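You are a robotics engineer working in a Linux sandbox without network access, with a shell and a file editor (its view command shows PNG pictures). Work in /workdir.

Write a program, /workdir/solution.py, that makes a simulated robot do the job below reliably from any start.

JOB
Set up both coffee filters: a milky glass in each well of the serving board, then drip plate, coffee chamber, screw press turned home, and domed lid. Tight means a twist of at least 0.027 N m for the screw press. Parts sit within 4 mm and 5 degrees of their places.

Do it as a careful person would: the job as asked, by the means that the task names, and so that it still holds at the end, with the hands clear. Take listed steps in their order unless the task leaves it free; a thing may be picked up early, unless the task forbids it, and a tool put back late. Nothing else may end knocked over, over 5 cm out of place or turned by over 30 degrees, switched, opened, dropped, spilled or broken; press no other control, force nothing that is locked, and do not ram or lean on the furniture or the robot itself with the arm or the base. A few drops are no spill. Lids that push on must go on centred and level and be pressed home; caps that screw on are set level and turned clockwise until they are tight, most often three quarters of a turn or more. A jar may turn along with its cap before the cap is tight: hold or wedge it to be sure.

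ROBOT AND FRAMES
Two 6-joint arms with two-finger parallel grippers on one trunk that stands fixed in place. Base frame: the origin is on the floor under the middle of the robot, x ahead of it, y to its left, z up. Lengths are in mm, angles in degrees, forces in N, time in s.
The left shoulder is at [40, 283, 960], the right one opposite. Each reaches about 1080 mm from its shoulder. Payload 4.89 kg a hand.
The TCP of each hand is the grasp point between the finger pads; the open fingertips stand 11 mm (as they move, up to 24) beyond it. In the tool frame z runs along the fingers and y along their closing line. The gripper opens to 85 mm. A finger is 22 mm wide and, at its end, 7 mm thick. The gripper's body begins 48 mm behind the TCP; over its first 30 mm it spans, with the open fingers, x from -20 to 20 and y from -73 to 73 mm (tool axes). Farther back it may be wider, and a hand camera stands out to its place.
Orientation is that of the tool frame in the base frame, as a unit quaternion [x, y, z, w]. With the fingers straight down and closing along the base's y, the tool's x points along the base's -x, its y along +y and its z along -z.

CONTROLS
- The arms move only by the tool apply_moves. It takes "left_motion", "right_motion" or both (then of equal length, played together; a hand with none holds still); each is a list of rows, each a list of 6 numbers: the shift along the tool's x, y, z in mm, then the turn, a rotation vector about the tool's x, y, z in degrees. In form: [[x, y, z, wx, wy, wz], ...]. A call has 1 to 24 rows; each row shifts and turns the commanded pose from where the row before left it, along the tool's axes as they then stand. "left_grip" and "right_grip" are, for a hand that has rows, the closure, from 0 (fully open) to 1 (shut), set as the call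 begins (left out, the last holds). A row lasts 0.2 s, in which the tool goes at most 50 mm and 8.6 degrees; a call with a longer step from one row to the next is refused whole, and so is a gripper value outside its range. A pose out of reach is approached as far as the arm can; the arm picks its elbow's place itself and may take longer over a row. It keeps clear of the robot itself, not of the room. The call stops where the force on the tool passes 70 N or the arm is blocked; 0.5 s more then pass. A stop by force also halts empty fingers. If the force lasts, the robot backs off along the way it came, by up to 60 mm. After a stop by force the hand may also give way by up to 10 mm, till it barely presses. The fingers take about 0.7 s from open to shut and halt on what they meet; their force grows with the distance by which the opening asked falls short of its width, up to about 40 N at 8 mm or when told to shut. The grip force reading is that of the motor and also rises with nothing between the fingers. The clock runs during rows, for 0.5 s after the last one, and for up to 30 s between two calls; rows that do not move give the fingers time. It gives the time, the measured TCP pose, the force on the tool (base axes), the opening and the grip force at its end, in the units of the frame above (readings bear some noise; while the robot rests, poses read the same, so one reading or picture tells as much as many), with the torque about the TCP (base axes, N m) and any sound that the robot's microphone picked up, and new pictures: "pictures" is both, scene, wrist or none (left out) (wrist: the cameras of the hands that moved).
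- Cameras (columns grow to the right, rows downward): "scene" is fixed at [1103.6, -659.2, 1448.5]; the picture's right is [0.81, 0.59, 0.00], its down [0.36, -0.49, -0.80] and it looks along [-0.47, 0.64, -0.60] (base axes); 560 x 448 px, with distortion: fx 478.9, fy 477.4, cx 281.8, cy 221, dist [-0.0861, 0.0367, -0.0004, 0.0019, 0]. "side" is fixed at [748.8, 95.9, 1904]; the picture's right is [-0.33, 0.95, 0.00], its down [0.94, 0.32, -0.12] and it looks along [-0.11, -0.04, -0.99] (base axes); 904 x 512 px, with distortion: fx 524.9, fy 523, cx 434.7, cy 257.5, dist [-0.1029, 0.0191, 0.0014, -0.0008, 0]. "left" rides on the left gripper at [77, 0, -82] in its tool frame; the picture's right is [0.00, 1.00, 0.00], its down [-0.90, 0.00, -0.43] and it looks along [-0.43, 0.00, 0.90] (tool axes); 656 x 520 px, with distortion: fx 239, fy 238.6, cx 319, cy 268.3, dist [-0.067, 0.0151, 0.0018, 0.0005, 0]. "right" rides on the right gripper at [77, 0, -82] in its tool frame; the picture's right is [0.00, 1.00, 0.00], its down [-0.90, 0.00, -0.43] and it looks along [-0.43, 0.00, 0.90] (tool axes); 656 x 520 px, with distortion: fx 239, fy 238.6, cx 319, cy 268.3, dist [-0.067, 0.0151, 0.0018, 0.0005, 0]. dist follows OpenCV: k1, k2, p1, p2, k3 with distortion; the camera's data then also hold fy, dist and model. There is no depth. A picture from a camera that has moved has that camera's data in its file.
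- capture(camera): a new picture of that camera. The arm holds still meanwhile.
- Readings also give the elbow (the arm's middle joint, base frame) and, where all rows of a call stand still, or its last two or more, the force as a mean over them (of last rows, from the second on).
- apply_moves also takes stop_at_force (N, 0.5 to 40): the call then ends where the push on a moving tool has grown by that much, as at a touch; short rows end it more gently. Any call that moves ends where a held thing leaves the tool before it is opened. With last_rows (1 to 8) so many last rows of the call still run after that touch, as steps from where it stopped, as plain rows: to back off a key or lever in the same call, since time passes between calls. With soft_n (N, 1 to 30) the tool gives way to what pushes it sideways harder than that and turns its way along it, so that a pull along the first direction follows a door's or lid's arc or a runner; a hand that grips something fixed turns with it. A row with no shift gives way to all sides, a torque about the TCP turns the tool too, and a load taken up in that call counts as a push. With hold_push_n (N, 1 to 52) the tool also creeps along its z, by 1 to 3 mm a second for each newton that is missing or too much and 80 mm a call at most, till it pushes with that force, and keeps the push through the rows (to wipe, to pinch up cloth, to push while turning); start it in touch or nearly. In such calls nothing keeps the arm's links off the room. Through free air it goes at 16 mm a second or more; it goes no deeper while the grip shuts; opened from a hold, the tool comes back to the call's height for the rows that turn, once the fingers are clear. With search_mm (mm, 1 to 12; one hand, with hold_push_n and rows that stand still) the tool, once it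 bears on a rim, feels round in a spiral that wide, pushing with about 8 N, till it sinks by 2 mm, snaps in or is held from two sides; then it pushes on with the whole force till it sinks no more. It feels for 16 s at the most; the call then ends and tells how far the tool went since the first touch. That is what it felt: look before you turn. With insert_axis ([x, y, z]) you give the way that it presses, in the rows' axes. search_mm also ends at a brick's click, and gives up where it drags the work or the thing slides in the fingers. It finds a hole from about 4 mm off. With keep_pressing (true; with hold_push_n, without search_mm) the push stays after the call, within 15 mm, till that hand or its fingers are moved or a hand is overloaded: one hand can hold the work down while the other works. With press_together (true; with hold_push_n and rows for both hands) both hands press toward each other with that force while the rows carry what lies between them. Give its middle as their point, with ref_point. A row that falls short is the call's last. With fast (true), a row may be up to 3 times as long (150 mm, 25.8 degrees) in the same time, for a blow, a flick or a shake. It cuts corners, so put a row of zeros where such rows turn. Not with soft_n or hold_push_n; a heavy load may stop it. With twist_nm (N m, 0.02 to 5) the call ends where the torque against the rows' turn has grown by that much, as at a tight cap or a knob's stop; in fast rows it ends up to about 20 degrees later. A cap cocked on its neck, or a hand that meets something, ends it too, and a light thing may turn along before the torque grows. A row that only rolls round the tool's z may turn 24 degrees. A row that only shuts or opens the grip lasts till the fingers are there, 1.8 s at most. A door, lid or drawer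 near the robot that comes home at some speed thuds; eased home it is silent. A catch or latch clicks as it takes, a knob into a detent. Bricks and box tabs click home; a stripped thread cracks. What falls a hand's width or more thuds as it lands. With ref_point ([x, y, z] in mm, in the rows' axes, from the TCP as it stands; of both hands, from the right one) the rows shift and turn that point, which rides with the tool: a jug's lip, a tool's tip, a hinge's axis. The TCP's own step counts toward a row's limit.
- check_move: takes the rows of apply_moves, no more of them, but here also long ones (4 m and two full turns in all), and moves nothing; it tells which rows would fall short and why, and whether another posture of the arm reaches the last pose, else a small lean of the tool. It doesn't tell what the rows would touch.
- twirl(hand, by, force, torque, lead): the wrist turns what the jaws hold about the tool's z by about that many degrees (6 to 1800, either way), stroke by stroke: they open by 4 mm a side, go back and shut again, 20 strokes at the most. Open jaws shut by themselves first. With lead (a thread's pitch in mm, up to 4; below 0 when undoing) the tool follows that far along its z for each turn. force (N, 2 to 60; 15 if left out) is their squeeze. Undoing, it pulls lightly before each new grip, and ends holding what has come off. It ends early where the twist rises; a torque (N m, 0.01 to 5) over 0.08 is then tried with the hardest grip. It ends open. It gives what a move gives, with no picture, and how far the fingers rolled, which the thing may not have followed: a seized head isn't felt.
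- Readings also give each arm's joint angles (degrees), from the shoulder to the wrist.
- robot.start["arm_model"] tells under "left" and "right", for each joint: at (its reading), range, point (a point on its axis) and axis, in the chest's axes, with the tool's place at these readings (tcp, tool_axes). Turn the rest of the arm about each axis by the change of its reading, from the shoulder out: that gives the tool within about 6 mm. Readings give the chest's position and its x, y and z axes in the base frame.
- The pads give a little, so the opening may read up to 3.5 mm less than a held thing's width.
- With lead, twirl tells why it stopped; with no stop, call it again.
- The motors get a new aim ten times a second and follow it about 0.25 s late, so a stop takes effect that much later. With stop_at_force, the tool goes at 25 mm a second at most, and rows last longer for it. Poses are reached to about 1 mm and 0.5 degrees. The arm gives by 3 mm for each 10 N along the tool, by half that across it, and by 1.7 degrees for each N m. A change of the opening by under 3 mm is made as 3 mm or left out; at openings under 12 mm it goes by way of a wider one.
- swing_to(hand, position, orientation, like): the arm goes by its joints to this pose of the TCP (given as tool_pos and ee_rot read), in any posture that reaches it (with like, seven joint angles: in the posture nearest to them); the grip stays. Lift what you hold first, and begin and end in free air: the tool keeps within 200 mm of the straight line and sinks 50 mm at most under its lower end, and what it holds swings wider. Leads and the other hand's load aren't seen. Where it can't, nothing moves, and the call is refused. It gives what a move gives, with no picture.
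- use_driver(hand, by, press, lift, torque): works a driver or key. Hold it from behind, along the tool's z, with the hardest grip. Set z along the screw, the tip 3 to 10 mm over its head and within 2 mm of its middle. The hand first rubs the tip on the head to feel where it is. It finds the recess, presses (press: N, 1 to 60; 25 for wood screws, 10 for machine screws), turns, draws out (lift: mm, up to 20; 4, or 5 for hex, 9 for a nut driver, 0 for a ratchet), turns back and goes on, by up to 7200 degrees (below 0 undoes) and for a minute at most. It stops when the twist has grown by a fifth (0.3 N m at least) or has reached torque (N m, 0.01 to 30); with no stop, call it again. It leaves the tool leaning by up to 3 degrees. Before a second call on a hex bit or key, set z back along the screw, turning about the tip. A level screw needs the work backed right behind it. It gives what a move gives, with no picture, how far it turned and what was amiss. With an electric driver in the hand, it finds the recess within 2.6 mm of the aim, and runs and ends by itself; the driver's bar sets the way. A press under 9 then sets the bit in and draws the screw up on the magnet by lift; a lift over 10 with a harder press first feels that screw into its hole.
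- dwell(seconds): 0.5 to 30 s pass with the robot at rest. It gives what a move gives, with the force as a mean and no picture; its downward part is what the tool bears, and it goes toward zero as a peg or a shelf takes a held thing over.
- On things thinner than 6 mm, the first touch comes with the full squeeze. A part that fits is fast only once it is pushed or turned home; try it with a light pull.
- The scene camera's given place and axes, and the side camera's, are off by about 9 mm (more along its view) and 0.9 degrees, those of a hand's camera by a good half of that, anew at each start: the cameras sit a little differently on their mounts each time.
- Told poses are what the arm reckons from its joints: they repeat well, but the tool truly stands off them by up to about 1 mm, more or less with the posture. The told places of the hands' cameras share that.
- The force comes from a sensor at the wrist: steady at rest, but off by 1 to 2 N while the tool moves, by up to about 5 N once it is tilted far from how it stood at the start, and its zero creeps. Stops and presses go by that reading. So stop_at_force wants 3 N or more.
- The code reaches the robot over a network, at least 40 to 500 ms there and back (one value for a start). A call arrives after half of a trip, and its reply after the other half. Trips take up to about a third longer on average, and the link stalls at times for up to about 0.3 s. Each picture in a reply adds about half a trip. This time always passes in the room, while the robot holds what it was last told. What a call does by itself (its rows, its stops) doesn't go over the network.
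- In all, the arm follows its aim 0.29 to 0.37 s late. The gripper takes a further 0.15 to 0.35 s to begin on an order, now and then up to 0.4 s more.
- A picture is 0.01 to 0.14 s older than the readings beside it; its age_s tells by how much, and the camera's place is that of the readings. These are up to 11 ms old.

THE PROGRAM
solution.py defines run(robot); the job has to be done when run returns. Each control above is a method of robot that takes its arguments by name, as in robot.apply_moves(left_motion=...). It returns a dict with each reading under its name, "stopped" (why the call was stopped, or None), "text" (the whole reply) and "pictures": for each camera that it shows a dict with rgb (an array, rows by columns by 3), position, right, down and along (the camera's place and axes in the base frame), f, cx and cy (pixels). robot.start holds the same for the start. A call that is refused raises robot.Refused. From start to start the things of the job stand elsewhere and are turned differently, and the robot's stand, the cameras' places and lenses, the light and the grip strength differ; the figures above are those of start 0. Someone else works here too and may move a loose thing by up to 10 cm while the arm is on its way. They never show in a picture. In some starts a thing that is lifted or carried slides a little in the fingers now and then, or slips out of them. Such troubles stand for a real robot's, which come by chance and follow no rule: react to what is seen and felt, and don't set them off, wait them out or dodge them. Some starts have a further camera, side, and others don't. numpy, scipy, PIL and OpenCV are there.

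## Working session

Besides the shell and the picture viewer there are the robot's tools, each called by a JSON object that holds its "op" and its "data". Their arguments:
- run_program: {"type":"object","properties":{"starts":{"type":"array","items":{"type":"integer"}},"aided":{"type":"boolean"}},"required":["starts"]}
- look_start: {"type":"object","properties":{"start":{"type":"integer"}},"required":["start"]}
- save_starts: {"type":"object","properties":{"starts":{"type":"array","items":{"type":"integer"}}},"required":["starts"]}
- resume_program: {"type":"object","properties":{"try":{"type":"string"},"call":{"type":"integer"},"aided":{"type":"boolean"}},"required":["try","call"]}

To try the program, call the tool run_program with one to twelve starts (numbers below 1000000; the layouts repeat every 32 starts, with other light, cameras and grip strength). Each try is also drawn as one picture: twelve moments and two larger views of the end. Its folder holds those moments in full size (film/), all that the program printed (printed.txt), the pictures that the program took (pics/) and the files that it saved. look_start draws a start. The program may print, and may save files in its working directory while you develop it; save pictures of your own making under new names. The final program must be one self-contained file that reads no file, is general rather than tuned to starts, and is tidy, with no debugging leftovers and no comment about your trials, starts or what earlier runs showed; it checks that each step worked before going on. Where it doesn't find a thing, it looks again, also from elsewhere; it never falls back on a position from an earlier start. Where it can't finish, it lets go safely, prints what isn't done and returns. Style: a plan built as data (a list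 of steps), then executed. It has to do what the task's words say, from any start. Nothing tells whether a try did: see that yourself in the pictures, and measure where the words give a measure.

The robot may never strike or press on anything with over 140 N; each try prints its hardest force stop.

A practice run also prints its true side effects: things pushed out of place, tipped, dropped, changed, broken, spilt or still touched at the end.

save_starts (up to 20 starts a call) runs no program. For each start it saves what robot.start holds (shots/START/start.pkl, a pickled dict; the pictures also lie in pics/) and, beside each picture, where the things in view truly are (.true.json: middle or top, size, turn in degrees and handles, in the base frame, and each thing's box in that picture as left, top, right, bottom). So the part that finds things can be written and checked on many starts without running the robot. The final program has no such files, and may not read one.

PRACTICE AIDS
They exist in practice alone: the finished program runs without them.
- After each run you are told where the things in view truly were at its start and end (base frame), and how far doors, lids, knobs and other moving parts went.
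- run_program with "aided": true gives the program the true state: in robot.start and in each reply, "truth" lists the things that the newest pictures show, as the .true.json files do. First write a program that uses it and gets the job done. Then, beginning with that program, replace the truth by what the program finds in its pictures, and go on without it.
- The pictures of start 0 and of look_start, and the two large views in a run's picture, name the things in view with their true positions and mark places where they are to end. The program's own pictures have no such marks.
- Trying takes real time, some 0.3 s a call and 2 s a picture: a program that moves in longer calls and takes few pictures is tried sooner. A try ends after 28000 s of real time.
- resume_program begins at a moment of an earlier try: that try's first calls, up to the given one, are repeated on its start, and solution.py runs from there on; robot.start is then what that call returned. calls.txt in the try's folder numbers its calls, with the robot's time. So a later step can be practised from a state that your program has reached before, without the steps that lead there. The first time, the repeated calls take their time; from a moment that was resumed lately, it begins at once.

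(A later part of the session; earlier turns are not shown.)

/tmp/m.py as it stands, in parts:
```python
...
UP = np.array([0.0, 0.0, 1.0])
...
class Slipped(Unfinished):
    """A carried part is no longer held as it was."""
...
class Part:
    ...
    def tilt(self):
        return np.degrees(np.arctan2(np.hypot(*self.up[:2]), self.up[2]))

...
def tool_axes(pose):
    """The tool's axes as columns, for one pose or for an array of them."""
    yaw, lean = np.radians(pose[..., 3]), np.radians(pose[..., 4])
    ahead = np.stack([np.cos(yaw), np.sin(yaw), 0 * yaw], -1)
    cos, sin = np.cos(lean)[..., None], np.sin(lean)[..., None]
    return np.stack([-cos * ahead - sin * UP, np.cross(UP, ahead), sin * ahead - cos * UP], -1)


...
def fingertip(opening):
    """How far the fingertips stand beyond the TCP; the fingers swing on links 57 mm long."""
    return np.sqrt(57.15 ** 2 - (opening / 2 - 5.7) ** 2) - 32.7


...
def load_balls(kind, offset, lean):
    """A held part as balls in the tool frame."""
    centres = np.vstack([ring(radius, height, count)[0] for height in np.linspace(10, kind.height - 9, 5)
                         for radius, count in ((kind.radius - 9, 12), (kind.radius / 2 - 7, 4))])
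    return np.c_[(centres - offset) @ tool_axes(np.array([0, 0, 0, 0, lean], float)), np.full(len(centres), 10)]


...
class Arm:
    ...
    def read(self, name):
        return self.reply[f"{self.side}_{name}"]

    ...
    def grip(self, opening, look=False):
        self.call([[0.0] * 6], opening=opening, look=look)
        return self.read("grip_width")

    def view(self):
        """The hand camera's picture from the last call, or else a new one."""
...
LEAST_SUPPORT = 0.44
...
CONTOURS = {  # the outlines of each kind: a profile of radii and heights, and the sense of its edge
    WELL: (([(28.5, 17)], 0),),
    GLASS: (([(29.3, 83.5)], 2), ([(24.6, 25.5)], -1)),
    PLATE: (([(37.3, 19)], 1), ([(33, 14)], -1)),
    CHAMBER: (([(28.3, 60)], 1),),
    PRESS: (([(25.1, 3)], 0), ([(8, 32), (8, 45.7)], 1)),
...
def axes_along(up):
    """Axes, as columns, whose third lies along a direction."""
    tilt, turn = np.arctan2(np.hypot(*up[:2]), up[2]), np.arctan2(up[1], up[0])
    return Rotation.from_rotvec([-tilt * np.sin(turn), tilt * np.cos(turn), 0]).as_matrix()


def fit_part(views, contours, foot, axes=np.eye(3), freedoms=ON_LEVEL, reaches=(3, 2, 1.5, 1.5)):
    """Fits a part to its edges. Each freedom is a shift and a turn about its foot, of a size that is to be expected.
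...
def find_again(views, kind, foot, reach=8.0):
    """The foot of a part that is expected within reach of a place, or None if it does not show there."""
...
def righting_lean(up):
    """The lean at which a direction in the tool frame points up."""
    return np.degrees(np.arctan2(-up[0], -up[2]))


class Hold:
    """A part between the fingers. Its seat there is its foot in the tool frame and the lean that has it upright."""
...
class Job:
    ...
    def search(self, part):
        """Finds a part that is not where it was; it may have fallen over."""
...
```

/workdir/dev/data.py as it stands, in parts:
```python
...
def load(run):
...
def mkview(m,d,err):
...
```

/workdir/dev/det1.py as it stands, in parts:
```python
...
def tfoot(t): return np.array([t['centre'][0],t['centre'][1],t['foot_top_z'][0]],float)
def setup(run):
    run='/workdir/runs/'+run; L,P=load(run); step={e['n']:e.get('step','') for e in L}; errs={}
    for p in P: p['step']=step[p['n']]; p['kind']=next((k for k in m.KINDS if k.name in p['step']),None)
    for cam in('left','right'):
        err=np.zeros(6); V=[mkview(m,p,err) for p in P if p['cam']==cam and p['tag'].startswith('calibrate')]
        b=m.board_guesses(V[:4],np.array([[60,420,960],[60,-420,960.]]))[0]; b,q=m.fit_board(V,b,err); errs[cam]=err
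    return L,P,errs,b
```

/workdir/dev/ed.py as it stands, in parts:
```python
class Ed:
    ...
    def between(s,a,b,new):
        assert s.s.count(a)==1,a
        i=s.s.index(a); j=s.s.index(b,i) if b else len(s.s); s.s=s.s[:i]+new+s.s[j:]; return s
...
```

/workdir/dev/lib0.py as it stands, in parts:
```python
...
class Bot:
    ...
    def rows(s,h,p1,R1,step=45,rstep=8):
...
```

```bash
cd /workdir && cat src/c_find.py && cat dev/det1.py && cat dev/calls.py && cat dev/mkresume.py
```

```text
# ---------------------------------------------------------------- finding the parts

MARKS = {  # what shows of each kind: the sort of mark, its radius, its height and its weight
    WELL: (("ring", 28.5, 17, 3), ("ring", 28.5, 8, 1)),
    GLASS: (("ring", 29.2, 83.4, 2), ("ring", 24.6, 25.2, 1), ("milk", 20, 25.2, 2)),
    PLATE: (("ring", 38, 19, 1), ("ring", 33, 14, 1), ("ring", 30, 9, 1)),
    CHAMBER: (("ring", 28.8, 60, 1), ("black", 24, 60, 1)),
    PRESS: (("ring", 25, 2, 2), ("ring", 8.3, 45, 1), ("ring", 8.3, 34, 1), ("dark", 6, 39, 1)),
    LID: (("ring", 33.5, 6, 2), ("ring", 8.5, 35, 1), ("ring", 8.5, 26, 1), ("dark", 6, 30, 1)),
}

USUAL_LIKENESS = {GLASS: 0.75, PLATE: 0.75, CHAMBER: 0.88, PRESS: 0.6, LID: 0.6}
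LEAST_SUPPORT = 0.44
ON_LEVEL = np.diag([20.0, 20, 0, 0, 0, 0])[:2]
NEARLY_LEVEL = np.diag([20.0, 20, 2, 2, 2, 0])[:5]
ASKEW = np.diag([20.0, 20, 5, 8, 8, 0])[:5]
ANY_WAY = np.diag([20.0, 20, 10, 10, 10, 10])


def level_cue(view, grid, sort):
    """A cue at the points of a level grid, and which points are in view. Edges come as doubled angles."""
    pixels = view.project(grid).astype(np.float32)
    clear, cue = sample(view.clear, pixels), sample(view.cues[sort], pixels)
    if sort != "ring":
        return cue * clear, clear
    by_x, by_y = np.gradient(pixels, axis=(0, 1))
    form = lambda a, b: (cue[..., 0] * a[..., 0] * b[..., 0] + cue[..., 2] * a[..., 1] * b[..., 1]
                         + cue[..., 1] * (a[..., 0] * b[..., 1] + a[..., 1] * b[..., 0]))
    xx, xy, yy = form(by_x, by_x), form(by_x, by_y), form(by_y, by_y)
    return (xx - yy + 2j * xy) * (clear * (cue[..., 0] + cue[..., 2]) / (xx + yy + 1e-6)), clear


def pooled_cue(views, grid, sort):
    """A cue summed over the views, and the sum of their weights; steep views weigh more."""
    total, weight = np.zeros(grid.shape[:2], np.complex64), np.zeros(grid.shape[:2], np.float32)
    for view in views:
        away = view.frame()[0] - grid
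        steep = np.maximum(0, away[..., 2] / np.linalg.norm(away, axis=-1) - 0.35) / 0.65
        inside = np.nonzero(steep)
        if inside[0].size > 100:
            window = tuple(slice(max(0, index.min() - 1), index.max() + 2) for index in inside)
            cue, clear = level_cue(view, grid[window], sort)
            total[window] += steep[window] * cue
            weight[window] += steep[window] * clear
    return total, weight


def mark_map(cue, step, sort, radius):
    """How well a ring or a disc shows in a pooled cue, with its middle at each point of the grid."""
    total, weight = cue
    span = np.arange(-np.ceil(radius / step) - 2, np.ceil(radius / step) + 3) * step
    spots = span[:, None] + 1j * span
    kernel = np.exp(-((abs(spots) - radius) / step) ** 2) if sort == "ring" else 1.0 * (abs(spots) < radius)
    spread = lambda image, weights: cv2.filter2D(image, -1, weights / kernel.sum(), borderType=cv2.BORDER_CONSTANT)
    doubled = kernel * np.exp(2j * np.angle(spots) * (sort == "ring"))
    shown = spread(total.real.copy(), doubled.real) + spread(total.imag.copy(), doubled.imag)
    return shown / np.maximum(spread(weight, kernel), 0.3)


def peaks(scores, least, size):
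    return zip(*np.nonzero((scores > least) & (scores == maximum_filter(scores, size))))


def level_grid(low, high, height, step):
    x, y = np.meshgrid(*(np.arange(a, b, step) for a, b in zip(low, high)), indexing="ij")
    return np.stack([x, y, 0 * x + height], -1)


def dome(radius, shoulder, top):
    angles = np.radians(np.arange(0, 80, 5))
    return [(radius, 0), *zip(radius * np.cos(angles), shoulder + (top - shoulder) * np.sin(angles))]


CONTOURS = {  # the outlines of each kind: a profile of radii and heights, and the sense of its edge
    WELL: (([(28.5, 17)], 0),),
    GLASS: (([(29.3, 83.5)], 2), ([(24.6, 25.5)], -1)),
    PLATE: (([(37.3, 19)], 1), ([(33, 14)], -1)),
    CHAMBER: (([(28.3, 60)], 1),),
    PRESS: (([(25.1, 3)], 0), ([(8, 32), (8, 45.7)], 1)),
    LID: ((dome(32.8, 3, 24.7), 0), ([(8.3, 26), (8.2, 35.8)], 1)),
}


BODIES = {  # the outlines of each kind that show when it has fallen over
    GLASS: (([(29.3, 83.5)], 2), ([(23.7, 9), (24.6, 25.5)], -1), ([(26, 0), (30.5, 85)], 0)),
    PLATE: CONTOURS[PLATE],
    CHAMBER: (([(28.3, 60)], 0), ([(26.8, 0), (28.8, 2), (30.1, 60)], 0)),
    PRESS: (([(25, 0), (25, 3)], 0), CONTOURS[PRESS][1]),
    LID: CONTOURS[LID],
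}
UNDERSIDES = {  # and those that show when it is upside down
    PLATE: (([(37.2, 4.5)], 0), ([(24.6, 0)], 0)),
    CHAMBER: (([(26.5, 0)], 0), BODIES[CHAMBER][1]),
    LID: (([(31.5, 1.5)], 0), ([(25, 15)], 0)),
}
PATCHES = {GLASS: ("milk", 18), PRESS: ("dark", 39), LID: ("dark", 31)}    # what shows at a height on the axis


def upside_down(kind, up):
    return kind in UNDERSIDES and up[2] < -0.42


def outlines(kind, up):
    if kind is CHAMBER and abs(up[2]) < 0.4:
        return BODIES[kind][1:]
    return UNDERSIDES[kind] if upside_down(kind, up) else BODIES[kind]


def body_points(kind):
    return np.vstack([surface(profile) for profile, _ in BODIES[kind] + UNDERSIDES.get(kind, ())])


def surface(profile):
    """Points all round a body with a profile of radii and heights."""
    radii, heights = np.array(profile, float).T
    return (radii[:, None, None] * ring(1.0, 0.0, 60)[0] + heights[:, None, None] * UP).reshape(-1, 3)


def silhouette(profile, eye):
    """Points and tangents of the outline of a round body, counter-clockwise as seen from a place in its own frame."""
    points = surface(profile)
    local = (points - eye) @ axes_along(eye - points.mean(0))
    flat = local[:, :2] / -local[:, 2:]
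    hull = cv2.convexHull(flat.astype(np.float32) * 1000, returnPoints=False)[:, 0]
    hull = np.r_[hull, hull[0]]
    way = np.r_[0, np.cumsum(np.linalg.norm(np.diff(flat[hull], axis=0), axis=1))]
    count = 24 if points[:, 0].max() < 15 else 60
    along = lambda shares: np.stack([np.interp(shares / count * way[-1], way, column) for column in points[hull].T], -1)
    tangents = np.diff(along(np.arange(count + 1)), axis=0)
    return along(np.arange(count) + 0.5), tangents / np.linalg.norm(tangents, axis=1, keepdims=True)


def axes_along(up):
    """Axes, as columns, whose third lies along a direction."""
    tilt, turn = np.arctan2(np.hypot(*up[:2]), up[2]), np.arctan2(up[1], up[0])
    return Rotation.from_rotvec([-tilt * np.sin(turn), tilt * np.cos(turn), 0]).as_matrix()


def fit_part(views, contours, foot, axes=np.eye(3), freedoms=ON_LEVEL, reaches=(3, 2, 1.5, 1.5)):
    """Fits a part to its edges. Each freedom is a shift and a turn about its foot, of a size that is to be expected.

    Returns its foot, its axes, and the share of its visible outlines that lies on an edge.
    """
    def moved(amounts):
        change = amounts @ freedoms
        return foot + change[:3], Rotation.from_rotvec(change[3:], degrees=True).as_matrix() @ axes

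    def misses(amounts):
        place, frame = moved(amounts)
        return np.concatenate([np.sum((view.project(place + points @ frame.T) - pixels) * normals, 1) * weights
                               for view, points, pixels, normals, weights in found])

    guess, unit = np.zeros(len(freedoms)), np.eye(len(freedoms))
    for reach in reaches:
        found, visible, (place, frame) = [], 0, moved(guess)
        for view, (profile, sense) in itertools.product(views, contours):
            points, tangents = silhouette(profile, (view.frame()[0] - place) @ frame)
            found.append((view, points, *view.edges(place + points @ frame.T, tangents @ frame.T, sense, reach)))
            visible += view.shows(place + points @ frame.T).sum()
        for _ in range(3):
            miss = misses(guess)
            trust = 1 / np.sqrt(1 + (miss / (reach / 4)) ** 2)
            slopes = np.stack([misses(guess + 0.01 * step) - miss for step in unit], 1) / 0.01
            guess = guess - np.linalg.lstsq(np.vstack([slopes * trust[:, None], unit]), np.r_[miss * trust, guess], None)[0]
    weights = np.concatenate([entry[-1] for entry in found])
    on_edge = (abs(misses(guess)) < 0.7 * weights) & (weights > 0.15)
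    return *moved(guess), on_edge.sum() / max(visible, 25)


def likeness(views, grid, marks):
    """How much the pictures look as if a thing with these marks had its foot at each point of a grid."""
    step, total = grid[1, 0, 0] - grid[0, 0, 0], 0
    for sort, radius, height, weight in marks:
        shown = mark_map(pooled_cue(views, grid + height * UP, sort), step, sort, radius)
        total = total + weight * np.log(np.maximum(shown, 0.01))
    return np.exp(total / sum(mark[3] for mark in marks))


def find_parts(views, low, high, level):
    """The parts that stand on a level within a rectangle, the clearest first."""
    grid, candidates, found = level_grid(low - 45, high + 45, level, 1.5), [], []
    for kind in KINDS:
        scores = likeness(views, grid, MARKS[kind]) / USUAL_LIKENESS[kind]
        candidates += [(scores[index], Part(kind, grid[index])) for index in peaks(scores, 0.56, 21)]
    for _, part in sorted(candidates, key=lambda entry: -entry[0]):
        inside = np.all((low < part.foot[:2]) & (part.foot[:2] < high))
        if inside and all(gap_between(part, other) > -12 for other in found):
            part.foot, _, support = fit_part(views, CONTOURS[part.kind], part.foot)
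            if support > LEAST_SUPPORT:
                found.append(part)
    return found


def find_again(views, kind, foot, reach=8.0):
    """The foot of a part that is expected within reach of a place, or None if it does not show there."""
    grid = level_grid(foot[:2] - reach - 45, foot[:2] + reach + 45, foot[2], 1.0)
    scores = likeness(views, grid, [mark for mark in MARKS[kind] if mark[0] == "ring"])
    scores[np.linalg.norm(grid - foot, axis=-1) > reach] = 0
    foot, _, support = fit_part(views, CONTOURS[kind], grid[np.unravel_index(scores.argmax(), scores.shape)])
    return foot if scores.max() > 0.38 and support > min(LEAST_SUPPORT, 1.15 - scores.max()) else None


def find_askew(view, part):
    """The foot and the axis of a part that may stand askew near its place, or None if it does not show there."""
    fits = [fit_part([view], CONTOURS[part.kind], part.foot + shift, axes_along(part.up), ASKEW, (8, 5, 3, 2, 1.5))
            for shift in (0, *ring(6, 2, 6)[0])]
    foot, axes, support = max(fits, key=lambda fit: fit[2])
    return (foot, axes[:, 2]) if support > 0.65 else None


def resting_poses(kind, level):
    """The axes of a part tilted every way, and the height of its foot when it rests so on a level."""
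    body = body_points(kind)
    for tilt in np.radians([*range(0, kind.max_tilt, 11), *(range(147, 181, 11) if kind in UNDERSIDES else ())]):
        for turn in np.linspace(0, 2 * np.pi, int(30 * np.sin(tilt)) + 1, endpoint=False):
            axes = axes_along(np.array([np.sin(tilt) * np.cos(turn), np.sin(tilt) * np.sin(turn), np.cos(tilt)]))
            yield axes, level - np.min(body @ axes[2])


def fallen_scores(view, kind, poses, grid, margin):
    """How well each outline and patch of a part shows in each pose, with its middle at every other inner grid point."""
    step, layers = grid[1, 0, 0] - grid[0, 0, 0], grid + np.arange(0, 125, 3.0)[:, None, None, None] * UP
    sort, patch_height = PATCHES.get(kind, ("dark", None))
    edges, patches = (np.array([level_cue(view, layer, name)[0] for layer in layers]) for name in ("ring", sort))
    edges = [maximum_filter(np.float32((edges * np.exp(-2j * np.pi * turn / 8)).real), (1, 3, 3)) for turn in range(8)]
    eye, centre = view.frame()[0], grid[len(grid) // 2, grid.shape[1] // 2]

    def sheet(volume, point):
        i, j, k = np.round((point - centre) / [step, step, 3]).astype(int)
        return volume[k, margin + i:i - margin:2, margin + j:j - margin:2]

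    for axes, height in poses:
        foot = np.r_[centre[:2] - kind.height / 2 * axes[:2, 2], height]
        patch_shows = patch_height and not upside_down(kind, axes[:, 2])
        sheets = [0.1 + sheet(patches, foot + patch_height * axes[:, 2])] if patch_shows else []
        for profile, _ in outlines(kind, axes[:, 2]):
            points, tangents = (item[::2] @ axes.T for item in silhouette(profile, (eye - foot) @ axes))
            rays = foot + points - eye
            level = tangents - rays * tangents[:, 2:] / rays[:, 2:]
            turns = np.round(np.arctan2(level[:, 0], -level[:, 1]) / np.pi * 8).astype(int) % 8
            sheets.append(sum(sheet(edges[turn], foot + point) for turn, point in zip(turns, points)) / len(points))
        yield np.array(sheets, np.float32)


def fit_any_way(views, part):
    """A part as it best fits some views, and how well it shows in them."""
    contours = outlines(part.kind, part.up)
    foot, axes, support = fit_part(views, contours, part.foot, axes_along(part.up), ANY_WAY, (6, 4, 3, 2, 1.5))
    return Part(part.kind, foot, axes[:, 2]), support


def fallen_guesses(views, world, sought, middle, reach):
    """Rough poses in which a part may rest within reach of a place, on the counter or on the board.

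    The outlines are those that it would show at the place itself, so the likeliest spots are gone over again.
    """
    kind, margin = sought.kind, 30
    on_counter = list(resting_poses(kind, world.top))
    poses = on_counter + [(axes, height + BOARD_HEIGHT) for axes, height in on_counter]
    grid = level_grid(middle[:2] - reach - 2 * margin, middle[:2] + reach + 2 * margin, world.top, 2.0)
    middles, totals = grid[margin:-margin:2, margin:-margin:2, :2], [0] * len(poses)
    if room_around(middles, world.board()).min() > kind.radius:
        poses = on_counter
    for view in views:
        totals = [total + sheets for total, sheets in zip(totals, fallen_scores(view, kind, poses, grid, margin))]
    scores = np.array([np.mean(np.log(np.maximum(total / len(views), 0.01)), axis=0) for total in totals])
    scores[len(on_counter):, room_around(middles, world.board()) > kind.radius] = -9
    scores[:, room_around(middles, world.things([sought])) < -15] = -9
    best = scores.max(0)
    for i, j in sorted(peaks(best, -9, 15), key=lambda index: -best[index])[:2 * (reach > 50)]:
        yield from itertools.islice(fallen_guesses(views, world, sought, middles[i, j], 20), 12)
    for i, j in sorted(peaks(best, -9, 3), key=lambda index: -best[index]):
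        for axes, height in (poses[number] for number in np.argsort(-scores[:, i, j])[:4]):
            yield Part(kind, np.r_[middles[i, j] - kind.height / 2 * axes[:2, 2], height], axes[:, 2])


def could_rest(part, world, sought):
    """Whether a pose has a part neither sunk into the counter nor floating over it and over what stands there."""
    (x, y, radius, _), obstacles = part.bounds(), world.obstacles([sought])
    beneath = obstacles[np.linalg.norm(obstacles[:, :2] - [x, y], axis=1) < obstacles[:, 2] + radius]
    lowest = part.foot[2] + np.min(body_points(part.kind) @ axes_along(part.up)[2])
    return world.top - 6 < lowest < beneath[:, 3].max(initial=world.top) + 6


def find_fallen(views, world, sought, guesses):
    """Up to three distinct poses in which a part may rest, that the guesses lead to; the clearest first."""
    def possible(part, found=()):
        return could_rest(part, world, sought) and all(
            np.linalg.norm(part.middle() - other.middle()) > (35 if other.kind is part.kind else 15)
            for other in (*world.parts([sought]), *found))

    def clearest(parts, count):
        fits = [fit_any_way(views, part) for part in itertools.islice(filter(possible, parts), count)]
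        return sorted(fits, key=lambda fit: -fit[1])

    found = []
    for part, support in clearest((part for part, _ in clearest(guesses, 60)), 12):
        if support > LEAST_SUPPORT and possible(part, found):
            found.append(part)
    return found[:3]


def open_end_up(view, chamber):
    """A chamber with its axis pointing to its open end, which is dark within."""
    near_end = chamber.up * np.sign((view.frame()[0] - chamber.middle()) @ chamber.up)
    spots = chamber.middle() + ring(12, CHAMBER.height / 2, 12)[0] @ axes_along(near_end).T
    up = near_end if sample(view.cues["dark"], view.project(spots)[None]).mean() > 0.6 else -near_end
    return Part(CHAMBER, chamber.middle() - CHAMBER.height / 2 * up, up)


def press_height(view, chamber):
    """How high the foot of a press stands above that of its chamber: where its knob shows on the chamber's axis."""
    eye, knob = view.frame()[0], CONTOURS[PRESS][1:]
    fits = [fit_part([view], knob, chamber + height * UP) for height in np.arange(HOME_RISE, 50, 4.5)]
    seen = max(fits, key=lambda fit: fit[2])[0] + PRESS.hold * UP - eye
    share = seen[:2] @ (chamber - eye)[:2] / (seen[:2] @ seen[:2])
    return eye[2] + share * seen[2] - PRESS.hold - chamber[2]


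def gap_between(one, other):
    return np.linalg.norm((one.foot - other.foot)[:2]) - one.kind.radius - other.kind.radius


def find_rims(views, low, high, top, taken):
    """Level rims of any size, as rows of x, y, radius and top: the bowls, dishes and glasses on the counter."""
    step, radii, candidates, rims = 3.0, np.arange(27, 100, 3), [], []
    grid = level_grid(low, high, top, step)
    for height in range(15, 150, 5):
        total, weight = pooled_cue(views, grid + height * UP, "ring")
        maps = np.array([mark_map((total, weight + 0.3), step, "ring", radius) for radius in radii])
        candidates += [(maps[:, i, j].max(), *grid[i, j, :2], radii[maps[:, i, j].argmax()], top + height)
                       for i, j in peaks(maps.max(0), 0.3, 9)]
    for _, x, y, radius, height in sorted(candidates, reverse=True):
        if all(np.hypot(x - other[0], y - other[1]) > radius + other[2] - 15 for other in (*rims, *taken)):
            patch = level_grid(np.array([x, y]) - radius - 9, np.array([x, y]) + radius + 10, height, step)
            middle = slice(len(patch) // 2 - 1, len(patch) // 2 + 2)
            scores = [mark_map(pooled_cue([view], patch, "ring"), step, "ring", radius)[middle, middle].max() for view in views]
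            if sorted(scores)[-2] > 0.35:
                rims.append((x, y, radius + 2, height + 5))
    return np.reshape(rims, (-1, 4))
import sys,time,re; sys.path[:0]=['/workdir/dev','/tmp']
from data import *; from mont import mont
import m; np.set_printoptions(suppress=True,precision=2,linewidth=200)
def tfoot(t): return np.array([t['centre'][0],t['centre'][1],t['foot_top_z'][0]],float)
def setup(run):
    run='/workdir/runs/'+run; L,P=load(run); step={e['n']:e.get('step','') for e in L}; errs={}
    for p in P: p['step']=step[p['n']]; p['kind']=next((k for k in m.KINDS if k.name in p['step']),None)
    for cam in('left','right'):
        err=np.zeros(6); V=[mkview(m,p,err) for p in P if p['cam']==cam and p['tag'].startswith('calibrate')]
        b=m.board_guesses(V[:4],np.array([[60,420,960],[60,-420,960.]]))[0]; b,q=m.fit_board(V,b,err); errs[cam]=err
    return L,P,errs,b
import pickle,numpy as np,sys
np.set_printoptions(suppress=True,precision=1,linewidth=200)
from scipy.spatial.transform import Rotation as Ro
run,a,b=sys.argv[1],int(sys.argv[2]),int(sys.argv[3]); name=sys.argv[4] if len(sys.argv)>4 else ''
L=pickle.load(open(f'/workdir/runs/{run}/log.pkl','rb'))
for e in L:
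    r=e['reply']
    if a<=e['n']<=b and 'left_tool_pos' in r and e['n']:
        sd='left' if 'left_motion' in e['args'] or e['args'].get('hand')=='left' else 'right'
        A=Ro.from_quat(r[sd+'_ee_rot']).as_matrix()
        yaw=np.degrees(np.arctan2(-A[0,1],A[1,1])); lean=np.degrees(np.arctan2(-A[2,0],-A[2,2]))
        T=[([int(x) for x in t['centre']],t['tilt']) for t in (r.get('truth') or []) if name and name in t['name']]
        print(e['n'],'%.0fs'%r['t'],e['tag'][-26:],sd[0],len(e['args'].get(sd+'_motion',[])),r[sd+'_tool_pos'],'%.0f %.0f'%(yaw,lean),'w',r[sd+'_grip_width'],r[sd+'_grip_force'],r[sd+'_contact_force'],'STOP' if r['stopped'] else '',T if e['pics'] else '')
# mkresume.py RUN CALL KIND -> /tmp/xr.py : fakes the Job's knowledge at that call from the truth, searches for KIND, and goes on with the plan
import sys; sys.path[:0]=['/workdir/dev']
from det1 import *
run,n,kname=sys.argv[1],int(sys.argv[2]),sys.argv[3]; L,P,errs,b=setup(run); kind=getattr(m,kname)
wells={}
for cam in errs: wells[cam]=m.wells_of(m.fit_board([mkview(m,p,errs[cam]) for p in P if p['cam']==cam and p['tag'].startswith('calibrate')],b)[0])
tr=open('/workdir/runs/%s/trace.txt'%run).read().split('\n')
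num=lambda l:[float(x) for x in l[l.index('[')+1:l.index(']')].split()]
first=[(l.split('part ')[1].split(' [')[0],num(l)) for l in tr if '   part ' in l]; clutter=[num(l) for l in tr if '   clutter' in l]
B=[num(l) for l in tr if ' board [' in l and l.count('[')==2]; board=np.r_[b[:3],B[0][3]]
done=[l.split('== ')[1] for l in tr if '== ' in l and int(l.split()[0])<n]; drop=[num(l) for l in tr if 'LET GO' in l and int(l.split()[0])==n][0]
took=[num(l) for l in tr if 'reach True' in l and int(l.split()[0])<=n]; kinds=[]; 
for l in tr:
    if '== ' in l: cur=l
    if 'reach True' in l and int(l.split()[0])<=n: kinds.append((cur,num(l)))
loose=list(first); seen=set()
for cur,at in kinds:
    if cur not in seen: seen.add(cur); loose.remove(min([p for p in loose if p[0] in cur],key=lambda p:np.linalg.norm(np.subtract(p[1][:2],at[:2]))))
open('/tmp/xr.py','w').write(f'''
def _fake(job):
    K={{k.name:k for k in KINDS}}; job.take_board(np.array({board.tolist()})); job.high_up=1060.0
    for arm in job.arms: arm.camera_error[:]={ {c:e.tolist() for c,e in errs.items()} }[arm.side]; arm.wells=np.array({ {c:w.tolist() for c,w in wells.items()} }[arm.side])
    w=job.world; w.clutter=np.reshape({clutter},(-1,4)); w.places=[np.array(p) for _,p in {first}]; w.loose=[Part(K[k],np.array(p)) for k,p in {loose}]
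    for title in {done[3:-1]}:
        k=[k for k in KINDS if k.name in title][0]; st=w.stacks[int(title.split('filter ')[1][0])-1]
        st[k]=Part(k,st[GOES_ON[k]].foot+(HOME_RISE if 'turn' in title else k.rise)*UP)
    arm=min(job.arms,key=lambda a:np.linalg.norm(a.pose[:3]-{drop})); job.withdraw(arm,40)
    part=Part({kname},np.r_[{drop[:2]},w.top]); w.loose.append(part); job.search(part); job.carry_to(w.stacks[{int(done[-1][-1])-1}],part)
_make_plan=lambda:[Step('resume',_fake)]
''')
print(done[-1],loose)
```

```bash
cd /workdir && ls runs | tail -20 && head -70 runs/032_start42/trace.txt | cut -c1-220
```

```text
023_start6
023_start9
024_start0
024_start4
024_start9
025_start1
025_start2
025_start3
026_start3
027_start3
028_start1
029_start1
030_start2
031_start1
032_start35
032_start36
032_start37
032_start38
032_start39
032_start42
  0     0s == find the serving board
  2     6s board [847.9 -11.  803.9  90.6] 0.99 
  2     6s    cpu 1.00
  2     6s == calibrate the hand cameras
 10    36s board [854.1 -10.4 800.1  90. ] 0.98 [-2.9 -1.2  6.3 -0.5  0.1  0.5]
 19    72s board [855.1 -10.2 800.1  90. ] 0.96 [-0.8  6.  -3.   0.3 -0.2 -0.2]
 19    72s    cpu 3.22
 19    72s == find the parts
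 19    72s    part milky glass [ 894.5 -185.8  800.1]
 19    72s    part milky glass [824.8 147.4 800.1]
 19    72s    part drip plate [881.2 272.7 800.1]
 19    72s    part drip plate [ 892.3 -338.8  800.1]
 19    72s    part coffee chamber [ 734.1 -314.3  800.1]
 19    72s    part coffee chamber [767.9 324.  800.1]
 19    72s    part screw press [765.6 -33.2 800.1]
 19    72s    part screw press [686.3 -78.3 800.1]
 19    72s    part domed lid [684.7  95.4 800.1]
 19    72s    part domed lid [ 722.1 -218.8  800.1]
 19    72s    clutter [1038.5  110.2   80.   830.1]
 19    72s    clutter [1047.5  -78.8   71.   860.1]
 19    72s    clutter [1008.5  497.2   41.   830.1]
 19    72s    clutter [999.5 266.2  35.  900.1]
 19    72s    clutter [1050.5 -258.8   86.   870.1]
 19    72s    cpu 32.88
 19    72s == set the milky glass of filter 1
 21   110s    again milky glass [ 893.9 -185.5  800.1] moved [-0.6  0.3] err [-1.1  0.5  0.6] tilt 0
 22   112s    again milky glass [ 894.2 -185.6  800.1] moved [ 0.3 -0.1] err [-0.8  0.4  0.6] tilt 0
 23   116s    again milky glass [ 894.7 -185.7  800.1] moved [ 0.5 -0.1] err [-0.3  0.3  0.6] tilt 0
 23   116s   reach True right cost 0.00 [ 894.2 -185.6  876.9    6.8    0. ]
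 24   118s    hold [-0.5  0.6 76.9  0. ] bias [ 1.   0.  -1.   0.3] true [-0.2 -0.4  0.6] 0
 25   121s    support milky glass 0.21 true [ 2.1 -2.5 15.2] 4
 25   121s    again well [854.1 -68.3 800.1] moved [-0.5  0.1] 
 26   124s    support milky glass 0.26 true [ 1.6 -2.7 14.9] 3
 26   124s   lowered False [ 1.3 -0.4 24.9] seat [854.1 -68.3 808.1] yaw 15.02
 27   127s    support milky glass 0.07 true [ 7.4  0.5 12.3] 9
 27   127s    again well None [854.1 -68.3 800.1] 
 28   131s    support milky glass 0.09 true [ 6.4  1.2 12.1] 9
 28   131s    again well None [854.1 -68.3 800.1] 
 29   135s    support milky glass 0.10 true [ 6.9  0.9 12.5] 9
 29   135s    again well [861.6 -76.2 800.1] moved [ 7.4 -8. ] 
 30   138s    support milky glass 0.15 true [ 7.3  0.9 12.5] 9
 32   141s   lowered False [ 1.2  0.8 21.6] seat [861.6 -76.2 808.1] yaw 14.38
 33   143s    support milky glass 0.10 true [ 9.2  1.1 11.4] 14
 33   143s    again well [864.1 -82.7 800.1] moved [ 2.5 -6.4] 
 34   146s    support milky glass 0.11 true [ 9.5  1.7 10.7] 13
 36   149s   lowered False [ 0.5  1.3 21. ] seat [864.1 -82.7 808.1] yaw 13.92
 37   151s    support milky glass 0.15 true [11.1  1.3  9.3] 16
 37   151s    again well [864.9 -84.4 800.1] moved [ 0.8 -1.7] 
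 38   155s    support milky glass 0.10 true [11.7  0.7  9.8] 16
 40   157s   lowered False [ 1.2  0.7 20.2] seat [866.4 -84.4 808.1] yaw 13.80
 41   160s    support milky glass 0.11 true [11.9  1.3  9.1] 18
 41   160s    again well [864.8 -85.4 800.1] moved [-0.1 -1. ] 
 42   163s    support milky glass 0.12 true [12.8  1.1  9.6] 18
 44   165s   lowered False [ 1.7  0.9 20.6] seat [863.3 -85.4 808.1] yaw 13.74
 45   168s    support milky glass 0.20 true [13.9  0.8  9. ] 20
 45   168s    again well [865.3 -85.6 800.1] moved [ 0.5 -0.3] 
 46   171s    support milky glass 0.13 true [14.2  1.3  8.7] 19
 48   174s   lowered False [ 0.6 -0.2 20.4] seat [865.3 -84.1 808.1] yaw 13.71
 49   176s    support milky glass 0.13 true [14.7  1.2  7.6] 22
 49   176s    again well [865.9 -86.4 800.1] moved [ 0.6 -0.8] 
 50   179s    support milky glass 0.15 true [15.   1.6  7.8] 21
 52   182s   lowered False [ 0.6  0.5 19.6] seat [865.9 -87.9 808.1] yaw 13.65
 54   185s !! clear_hands stopped in row 5 (right hand): the force on the tool changed by as much as was asked; the commanded pose now lies on the row's line, as far along as the tool got []
 58   194s max rss MB 411 cpu 49.62
```

```bash
cd /workdir && cat > /tmp/sup.py <<'E'
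import re,glob,numpy as np,collections
S=collections.defaultdict(list)
for f in sorted(glob.glob('runs/*/trace.txt')):
    n=int(f.split('/')[1][:3])
    if n<14: continue
    for l in open(f):
        m=re.search(r'^\s*(\d+).*support (\D+) (\d\.\d+) true \[(.*)\] (\d+)',l)
        if m:
            sh=np.array([float(x) for x in m.group(4).split()]); S[m.group(2)].append((float(m.group(3)),np.linalg.norm(sh),int(m.group(5)),f.split('/')[1],int(m.group(1)),sh))
for k,v in S.items():
    still=[x for x in v if x[1]<2.5 and x[2]<3]; a=np.array([x[0] for x in still])
    print(k,len(still),'pct',np.percentile(a,[0,1,5,25,50]).round(2))
    print('   low:',[(x[0],x[3],x[4]) for x in sorted(still,key=lambda x:x[0])[:6]])
    for x in v:
        if not(x[1]<2.5 and x[2]<3) and x[3]!='032_start42': print('     slid',x[0],x[3],x[4],x[5],x[2])
E
python3 /tmp/sup.py; grep -h SLID runs/*/trace.txt | head -30
```

```text
milky glass 115 pct [0.41 0.44 0.52 0.66 0.76]
   low: [(0.41, '020_start33', 37), (0.44, '024_start4', 74), (0.45, '016_start10', 37), (0.47, '025_start1', 24), (0.48, '023_start6', 26), (0.5, '019_start5', 36)]
     slid 0.25 020_start14 37 [ 1.2 -0.1 -4.1] 1
     slid 0.47 020_start14 38 [ 0.8 -0.4 -4.6] 1
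     slid 0.22 020_start33 24 [0.8 0.  2.8] 0
drip plate 116 pct [0.36 0.58 0.75 0.83 0.88]
   low: [(0.36, '025_start2', 105), (0.56, '016_start10', 61), (0.72, '019_start5', 65), (0.72, '024_start9', 90), (0.72, '024_start9', 91), (0.73, '019_start5', 64)]
coffee chamber 110 pct [0.17 0.61 0.66 0.73 0.82]
   low: [(0.17, '025_start2', 132), (0.61, '032_start38', 86), (0.64, '023_start6', 85), (0.65, '024_start9', 103), (0.65, '032_start38', 85), (0.66, '020_start14', 84)]
     slid 0.11 024_start4 122 [-0.3 -0.2  3.8] 0
     slid 0.98 024_start4 123 [-0.5  0.3  4.1] 0
screw press 101 pct [0.41 0.46 0.51 0.57 0.63]
   low: [(0.41, '024_start0', 157), (0.46, '024_start0', 232), (0.49, '020_start34', 183), (0.5, '020_start33', 175), (0.5, '032_start36', 98), (0.51, '020_start32', 172)]
     slid 0.23 016_start10 171 [ 1.2  0.2 10.3] 1
     slid 0.67 016_start10 172 [ 1.3  0.  11.4] 1
     slid 0.26 019_start4 101 [ 0.9 -0.6  6.5] 1
     slid 0.8 019_start4 102 [ 0.9 -0.2  6.2] 1
     slid 0.64 019_start5 178 [ 0.8 -1.  -0.2] 3
     slid 0.39 023_start9 171 [-0.9  0.4  5.8] 1
     slid 0.66 023_start9 172 [-1.6  0.5  5.8] 1
     slid 0.32 024_start9 245 [-0.1 -0.2  5.7] 0
     slid 0.32 024_start9 246 [ 0.3 -0.1  5.8] 0
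     slid 0.59 024_start9 247 [-0.5 -0.3  6.4] 1
     slid 0.29 032_start36 214 [0.  1.3 0.9] 3
     slid 0.53 032_start36 215 [-0.2  0.7  0.6] 3
     slid 0.6 032_start37 103 [ 1.1 -0.2  0.3] 3
domed lid 108 pct [0.52 0.53 0.55 0.6  0.64]
   low: [(0.52, '016_start3', 265), (0.53, '024_start0', 322), (0.54, '019_start11', 281), (0.54, '020_start13', 267), (0.55, '020_start32', 248), (0.55, '020_start34', 270)]
 37   136s    SLID [ 0.6 -0.   0.7 -1.1] 0.75
 61   192s    SLID [-0.2  0.  -0.5 -0.9] 0.88
171   452s    SLID [ 1.3 -0.   9.5 -1.2] 0.87
101   329s    SLID [ 1.5 -0.   4.9 -0.9] 0.71
177   470s    SLID [ 1.4 -0.   0.3  2.4] 0.81
 37   158s    SLID [-1.  -0.  -1.7 -0. ] 0.55
 24   115s    SLID [ 0.1  0.   1.6 -0.7] 0.89
 37   150s    SLID [ 0.8  0.  -1.2 -0.2] 0.74
 85   268s    SLID [ 1.5 -0.  -1.  -0.4] 0.95
171   444s    SLID [-0.7  0.   5.4 -0.7] 0.68
157   520s    SLID [-0.5 -0.   3.7 -1.1] 0.64
 74   313s    SLID [ 2.4  0.  -0.6  1.4] 0.75
122   444s    SLID [ 2.8 -0.   2.7 -0.9] 0.95
246   708s    SLID [ 0.9 -0.   3.3 -1.1] 0.82
 24   109s    SLID [ 2.4 -0.  -1.1  1. ] 0.89
105   343s    SLID [-0.4 -0.   0.2 -1.7] 0.88
132   419s    SLID [ 1.7  0.  -1.1 -1.8] 0.96
214   599s    SLID [-1.9  0.   2.  -0.1] 0.62
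102   317s    SLID [ 1.1 -0.   1.   2.6] 0.76
 85   284s    SLID [ 1.3 -0.  -1.1  0.1] 0.93
```

```bash
cd /workdir && grep -h "lowered False\|sits .* False" runs/0{14,15,16,17,18,19,20,21,22,23,24,25,26,27,28,29,30,31}*/trace.txt runs/032_start3*/trace.txt 2>/dev/null | cut -c1-160; grep -c "lowered True" runs/0[123]*/trace.txt | awk -F: '{s+=$2} END {print s}'; cat dev/data.py dev/ed.py dev/mont.py
```

```text
  3   713s   sits domed lid False off [0. 0.] tilt 0.47 true [ 807.  -125.   952.5] 7
  4   716s   sits domed lid False off [0. 0.] tilt 1.04 true [ 807.  -125.   952.5] 7
  5   720s   sits domed lid False off [ 2.2 -4.6] tilt 1.48 true [ 807.  -125.   952.5] 7
245   706s   lowered False [ 0.3  0.3 46.2] seat [800.8  96.5 921.2] yaw -14.06
213   596s   lowered False [ 0.9 -0.7 33. ] seat [856.6  48.1 920.9] yaw -16.26
282
import pickle,json,cv2,numpy as np,glob,os
def load(run):
    L=pickle.load(open(f'{run}/log.pkl','rb')); out=[]
    files={c:sorted(glob.glob(f'{run}/pics/*_{c}.png'),key=lambda f:int(os.path.basename(f).split('_')[0])) for c in('left','right','scene','side')}
    last=L[0]['reply']
    for i,e in enumerate(L):
        if 'left_tool_pos' in e['reply']: last=e['reply']
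        for cam in e['pics']:
            if not files[cam]: continue
            f=files[cam].pop(0)[:-4]
            out.append(dict(n=e['n'],tag=e['tag'],cam=cam,file=f,truth=e['reply'].get('truth'),reply=last))
    return L,out
def picture(d):
    j=json.load(open(d['file']+'.json')); j['rgb']=cv2.imread(d['file']+'.png')[...,::-1].copy(); return j
def mkview(m,d,err):
    from scipy.spatial.transform import Rotation
    v=m.View(picture(d),err)
    if d['cam'] in('left','right'):
        r=d['reply']; c=d['cam']
        a=np.radians(25.5); N=np.array([[0,1,0],[-np.cos(a),0,-np.sin(a)],[-np.sin(a),0,np.cos(a)]]).T
        A=v.told_axes@N.T; v.hand=v.told_place-A@[76.9,0,-81.1],A
        v.cover(m.hand_balls(r[c+'_grip_width']))
    v.d=d
    return v
def draw(v,pts,col,im=None,sc=1):
    if im is None: im=cv2.resize((v.rgb*(0.5+0.5*v.clear[...,None])).astype(np.uint8),None,fx=sc,fy=sc,interpolation=cv2.INTER_CUBIC)
    for p in v.project(pts):
        if abs(p).max()<3000: cv2.circle(im,(int(((p[0]+.5)*sc-.5)*16),int(((p[1]+.5)*sc-.5)*16)),12,col,-1,cv2.LINE_AA,4)
    return im
class Ed:
    def __init__(s,name): s.p='/workdir/src/'+name; s.s=open(s.p).read()
    def rep(s,a,b,n=1):
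        assert s.s.count(a)==n,(s.s.count(a),a); s.s=s.s.replace(a,b); return s
    def between(s,a,b,new):
        assert s.s.count(a)==1,a
        i=s.s.index(a); j=s.s.index(b,i) if b else len(s.s); s.s=s.s[:i]+new+s.s[j:]; return s
    def __enter__(s): return s
    def __exit__(s,*e):
        if e[0] is None: open(s.p,'w').write(s.s)
import cv2,numpy as np
def mont(ims,n,out,scale=1,labels=None):
    ims=[np.ascontiguousarray(i if i.ndim==3 else np.dstack([i]*3)).astype(np.uint8) for i in ims]
    if scale!=1: ims=[cv2.resize(i,None,fx=scale,fy=scale,interpolation=cv2.INTER_CUBIC if scale>1 else cv2.INTER_AREA) for i in ims]
    if labels:
        for i,l in zip(ims,labels): cv2.putText(i,str(l),(3,14),0,0.45,(255,255,0),1)
    H=max(i.shape[0] for i in ims);W=max(i.shape[1] for i in ims)
    ims=[np.pad(i,((0,H-i.shape[0]),(0,W-i.shape[1]),(0,0))) for i in ims]
    while len(ims)%n: ims.append(np.zeros_like(ims[0]))
    cv2.imwrite(out,np.vstack([np.hstack(ims[k:k+n]) for k in range(0,len(ims),n)])[...,::-1])
```

```bash
cd /workdir && cp -r src /tmp/src_032 && ./mk.sh && cp /tmp/m.py /tmp/m_old.py && cat > /tmp/e1.py <<'E'
import sys; sys.path.insert(0,'/workdir/dev')
from ed import Ed
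with Ed('d_grip.py') as e:
    e.between('def righting_lean(up):',None,'''class Hold:
    """A part between the fingers. Its seat there is its foot and its axis, as two rows in the tool frame."""

    def __init__(self, grip, view):
        self.arm, self.part, self.kind = grip.arm, grip.part, grip.part.kind
        self.pads = np.array([0, 0, fingertip(self.kind.width) - self.kind.bite])
        place, axes = view.hand
        seat = np.array([self.part.foot - place, self.part.up]) @ axes * [1, 0, 1]
        self.bias = 0
        if np.allclose(self.part.up, UP):
            foot, _, support = fit_part([view], CONTOURS[self.kind], self.part.foot, reaches=(5, 3, 2, 1.5, 1.5))
            if support > LEAST_SUPPORT and abs(axes[:, 1] @ (foot - place)) < 1.5:
                seat[0] = (foot - place) @ axes
            self.bias = self.measure(view, seat, 1.0)[0] - seat
        else:
            seat = self.measure(view, seat, 2.0)[0]
        self.sit(seat)

    def sit(self, seat):
        self.seat = seat
        self.arm.load = load_balls(self.kind, self.offset, self.lean)

    @property
    def lean(self):
        """The hand's lean that has the part upright."""
        return np.degrees(np.arctan2(-self.seat[1, 0], -self.seat[1, 2]))

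    @property
    def offset(self):
        return -tool_axes(np.r_[0, 0, 0, 0, self.lean]) @ self.seat[0]

    def foot(self):
        place, axes = self.arm.aim
        return place + axes @ self.seat[0]

    def measure(self, view, seat, play):
        """The seat that a view shows within some play of a guess, and how well it shows there."""
        place, axes = view.hand
        foot, up = (seat + self.bias) @ axes.T
        turn = lambda axis, lever: np.r_[np.cross(np.radians(axis), lever), axis]
        freedoms = play * np.array([np.r_[axes[:, 0], 0, 0, 0], np.r_[axes[:, 2], 0, 0, 0],
                                    turn(axes[:, 1], foot - axes @ self.pads),
                                    turn(0.5 * np.cross(axes[:, 1], up), -self.kind.hold * up)])
        foot, frame, support = fit_part([view], CONTOURS[self.kind], place + foot, axes_along(up), freedoms,
                                        (4, 3, 2, 1.5) if play > 1 else (2, 1.5))
        return np.array([foot - place, frame[:, 2]]) @ axes - self.bias, support

    def slid_seats(self):
        """Seats that the part may have slid or swung to between the pads."""
        downs = np.arange(0, self.kind.height - self.kind.hold + self.kind.bite - 2, 3.5)
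        pivot = np.array([self.pads, np.zeros(3)])
        for swing, aside, down in itertools.product((0, -8, 8, -16, 16), (0, -3, 3), downs):
            seat = pivot + Rotation.from_euler("y", swing, degrees=True).apply(self.seat - pivot)
            seat[0] += [aside, 0, 0] - down * self.seat[1]
            yield seat

    def gripped(self):
        return abs(self.arm.read("grip_width") - self.kind.width) < 5

    def make_sure(self):
        if not self.gripped():
            raise Slipped(f"the {self.kind.name} has left the fingers")

    def support(self, view):
        """How well a view shows the part where it sat before."""
        self.make_sure()
        return self.measure(view, self.seat, 0.1)[1]

    def follow(self, view):
        """Follows the part where it has slid. Tells whether it shows in the fingers."""
        before = self.support(view)
        if before < 0.65:
            fits = [self.measure(view, seat, 2.0) for seat in self.slid_seats()]
            seat, support = max(fits, key=lambda fit: fit[1] - 0.005 * np.linalg.norm(fit[0] - self.seat))
            if support > max(before + 0.25, LEAST_SUPPORT):
                self.sit(seat)
                return True
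        return before > LEAST_SUPPORT
''')
E
python3 /tmp/e1.py && ./mk.sh && python3 - <<'E'
import pickle
L=pickle.load(open('/workdir/runs/032_start42/log.pkl','rb'))
for e in L:
    if e['n'] in (24,25,27): print([t for t in e['reply']['truth'] if 'glass' in t['name']])
E
```

```text
[{'name': 'milky glass', 'centre': [825.0, 148.0, 842.0], 'size': [62.0, 62.0, 85.0], 'yaw': -101.0, 'tilt': 0, 'foot_top_z': [800.0, 885.0]}, {'name': 'milky glass', 'centre': [895.0, -186.0, 842.0], 'size': [62.0, 62.0, 85.0], 'yaw': -146.0, 'tilt': 0, 'foot_top_z': [800.0, 885.0]}]
[{'name': 'milky glass', 'centre': [825.0, 148.0, 842.0], 'size': [62.0, 62.0, 85.0], 'yaw': -101.0, 'tilt': 0, 'foot_top_z': [800.0, 885.0]}, {'name': 'milky glass', 'centre': [897.0, -113.0, 879.0], 'size': [62.0, 62.0, 85.0], 'yaw': -141.0, 'tilt': 4, 'foot_top_z': [833.0, 924.0]}]
[{'name': 'milky glass', 'centre': [825.0, 148.0, 842.0], 'size': [62.0, 62.0, 85.0], 'yaw': -101.0, 'tilt': 0, 'foot_top_z': [800.0, 885.0]}, {'name': 'milky glass', 'centre': [891.0, -110.0, 877.0], 'size': [62.0, 62.0, 85.0], 'yaw': -141.0, 'tilt': 9, 'foot_top_z': [828.0, 926.0]}]
```

```bash
cd /workdir && cat > dev/holdtest.py <<'E'
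import sys; sys.path[:0]=['/workdir/dev']
from det1 import *
import types
only=len(sys.argv)>2 and sys.argv[1]=='-v'
for run in sys.argv[1+only:]:
    L,P,errs,b=setup(run); h=None; rows=[]
    for p in P:
        if p['cam'] not in errs or not p['kind']: continue
        tag=p['tag']; k=p['kind']
        if not(tag.endswith('pick/grip') or (h and ('sight_seat' in tag or 'lower' in tag))): continue
        v=mkview(m,p,errs[p['cam']]); place,axes=v.hand
        T=[t for t in p['truth'] if t['name']==k.name]
        if not T: continue
        t=min(T,key=lambda t:np.linalg.norm(np.array(t['centre'])-place))
        arm=types.SimpleNamespace(read=lambda n,p=p:p['reply'][p['cam']+'_'+n],aim=v.hand)
        if tag.endswith('pick/grip'):
            foot=m.find_again([v],k,tfoot(t)+[0,0,.1],3)
            if foot is None: foot=tfoot(t)
            h=m.Hold(types.SimpleNamespace(arm=arm,part=m.Part(k,foot)),v); e0=h.foot()+k.height/2*m.UP-t['centre']; continue
        h.arm=arm
        if not h.gripped(): h=None; continue
        t0=time.time(); s0=h.support(v); old=h.seat; ok=h.follow(v); s1=h.support(v)
        up=axes@h.seat[1]; err=h.foot()+k.height/2*up-t['centre']-e0
        rows.append(np.linalg.norm(err[:2]))
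        if only or not ok or h.seat is not old or np.linalg.norm(err)>3: print(run,p['n'],k.name,'%.2f %.2f'%(s0,s1),ok,'moved',(h.seat-old)[0],'tilt %.1f'%m.Part(k,0,up).tilt(),t['tilt'],'err',err@axes,'%.1fs'%(time.time()-t0))
    print(run,len(rows),'median xy',np.median(rows).round(2))
E
python3 dev/holdtest.py 032_start42 032_start36 032_start37 024_start9 024_start4
```

```text
032_start42 25 milky glass 0.21 0.70 True moved [ 2.64 -3.92 17.87] tilt 3.2 4 err [-0.3   0.82  2.71] 1.5s
032_start42 26 milky glass 0.42 0.93 True moved [-0.53 -1.18 -2.07] tilt 3.9 3 err [-0.01  0.36  0.92] 1.4s
032_start42 27 milky glass 0.22 0.22 False moved [0. 0. 0.] tilt 3.4 9 err [-6.32 -3.38  3.54] 1.3s
032_start42 28 milky glass 0.21 0.21 False moved [0. 0. 0.] tilt 3.8 9 err [-5.12 -3.62  3.71] 1.6s
032_start42 29 milky glass 0.23 0.23 False moved [0. 0. 0.] tilt 3.9 9 err [-5.56 -3.35  3.2 ] 1.7s
032_start42 30 milky glass 0.19 0.46 True moved [3.28 2.15 1.15] tilt 4.7 9 err [-4.88 -2.38  4.5 ] 1.7s
032_start42 33 milky glass 0.14 0.14 False moved [0. 0. 0.] tilt 5.3 14 err [-7.38 -2.6   5.55] 1.4s
032_start42 34 milky glass 0.15 0.49 True moved [10.24  1.52 -3.04] tilt 11.0 13 err [-1.83 -2.18  3.87] 1.2s
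032_start42 37 milky glass 0.19 0.61 True moved [ 7.75  3.01 -3.81] tilt 16.6 16 err [ 0.22 -0.38  2.4 ] 1.3s
032_start42 41 milky glass 0.33 0.65 True moved [ 1.58  0.42 -0.73] tilt 17.2 18 err [ 0.63 -0.2   1.99] 1.5s
032_start42 45 milky glass 0.23 0.62 True moved [ 2.57  0.52 -1.1 ] tilt 19.0 20 err [-0.01  0.45  1.39] 1.5s
032_start42 49 milky glass 0.28 0.62 True moved [ 2.49  0.5  -1.19] tilt 21.0 22 err [0.21 0.53 2.14] 1.5s
032_start42 16 median xy 0.62
032_start36 214 screw press 0.31 0.72 True moved [-4.55 -0.2   0.81] tilt 5.7 3 err [-2.28 -1.28 -0.48] 0.9s
032_start36 22 median xy 0.63
032_start37 102 screw press 0.48 0.84 True moved [1.23 0.05 0.47] tilt 2.3 0 err [ 0.67 -0.03 -0.08] 0.8s
032_start37 20 median xy 0.38
024_start9 171 screw press 0.47 0.71 True moved [-1.98 -0.06  0.71] tilt 1.4 0 err [-1.61 -0.37  0.6 ] 1.0s
024_start9 245 screw press 0.30 0.75 True moved [0.27 0.01 4.93] tilt 1.0 0 err [ 0.8   0.05 -0.72] 0.9s
024_start9 22 median xy 0.61
024_start4 122 coffee chamber 0.10 0.98 True moved [ 2.   -0.04  3.39] tilt 0.5 0 err [ 2.04  0.09 -0.39] 0.8s
024_start4 20 median xy 0.78
```

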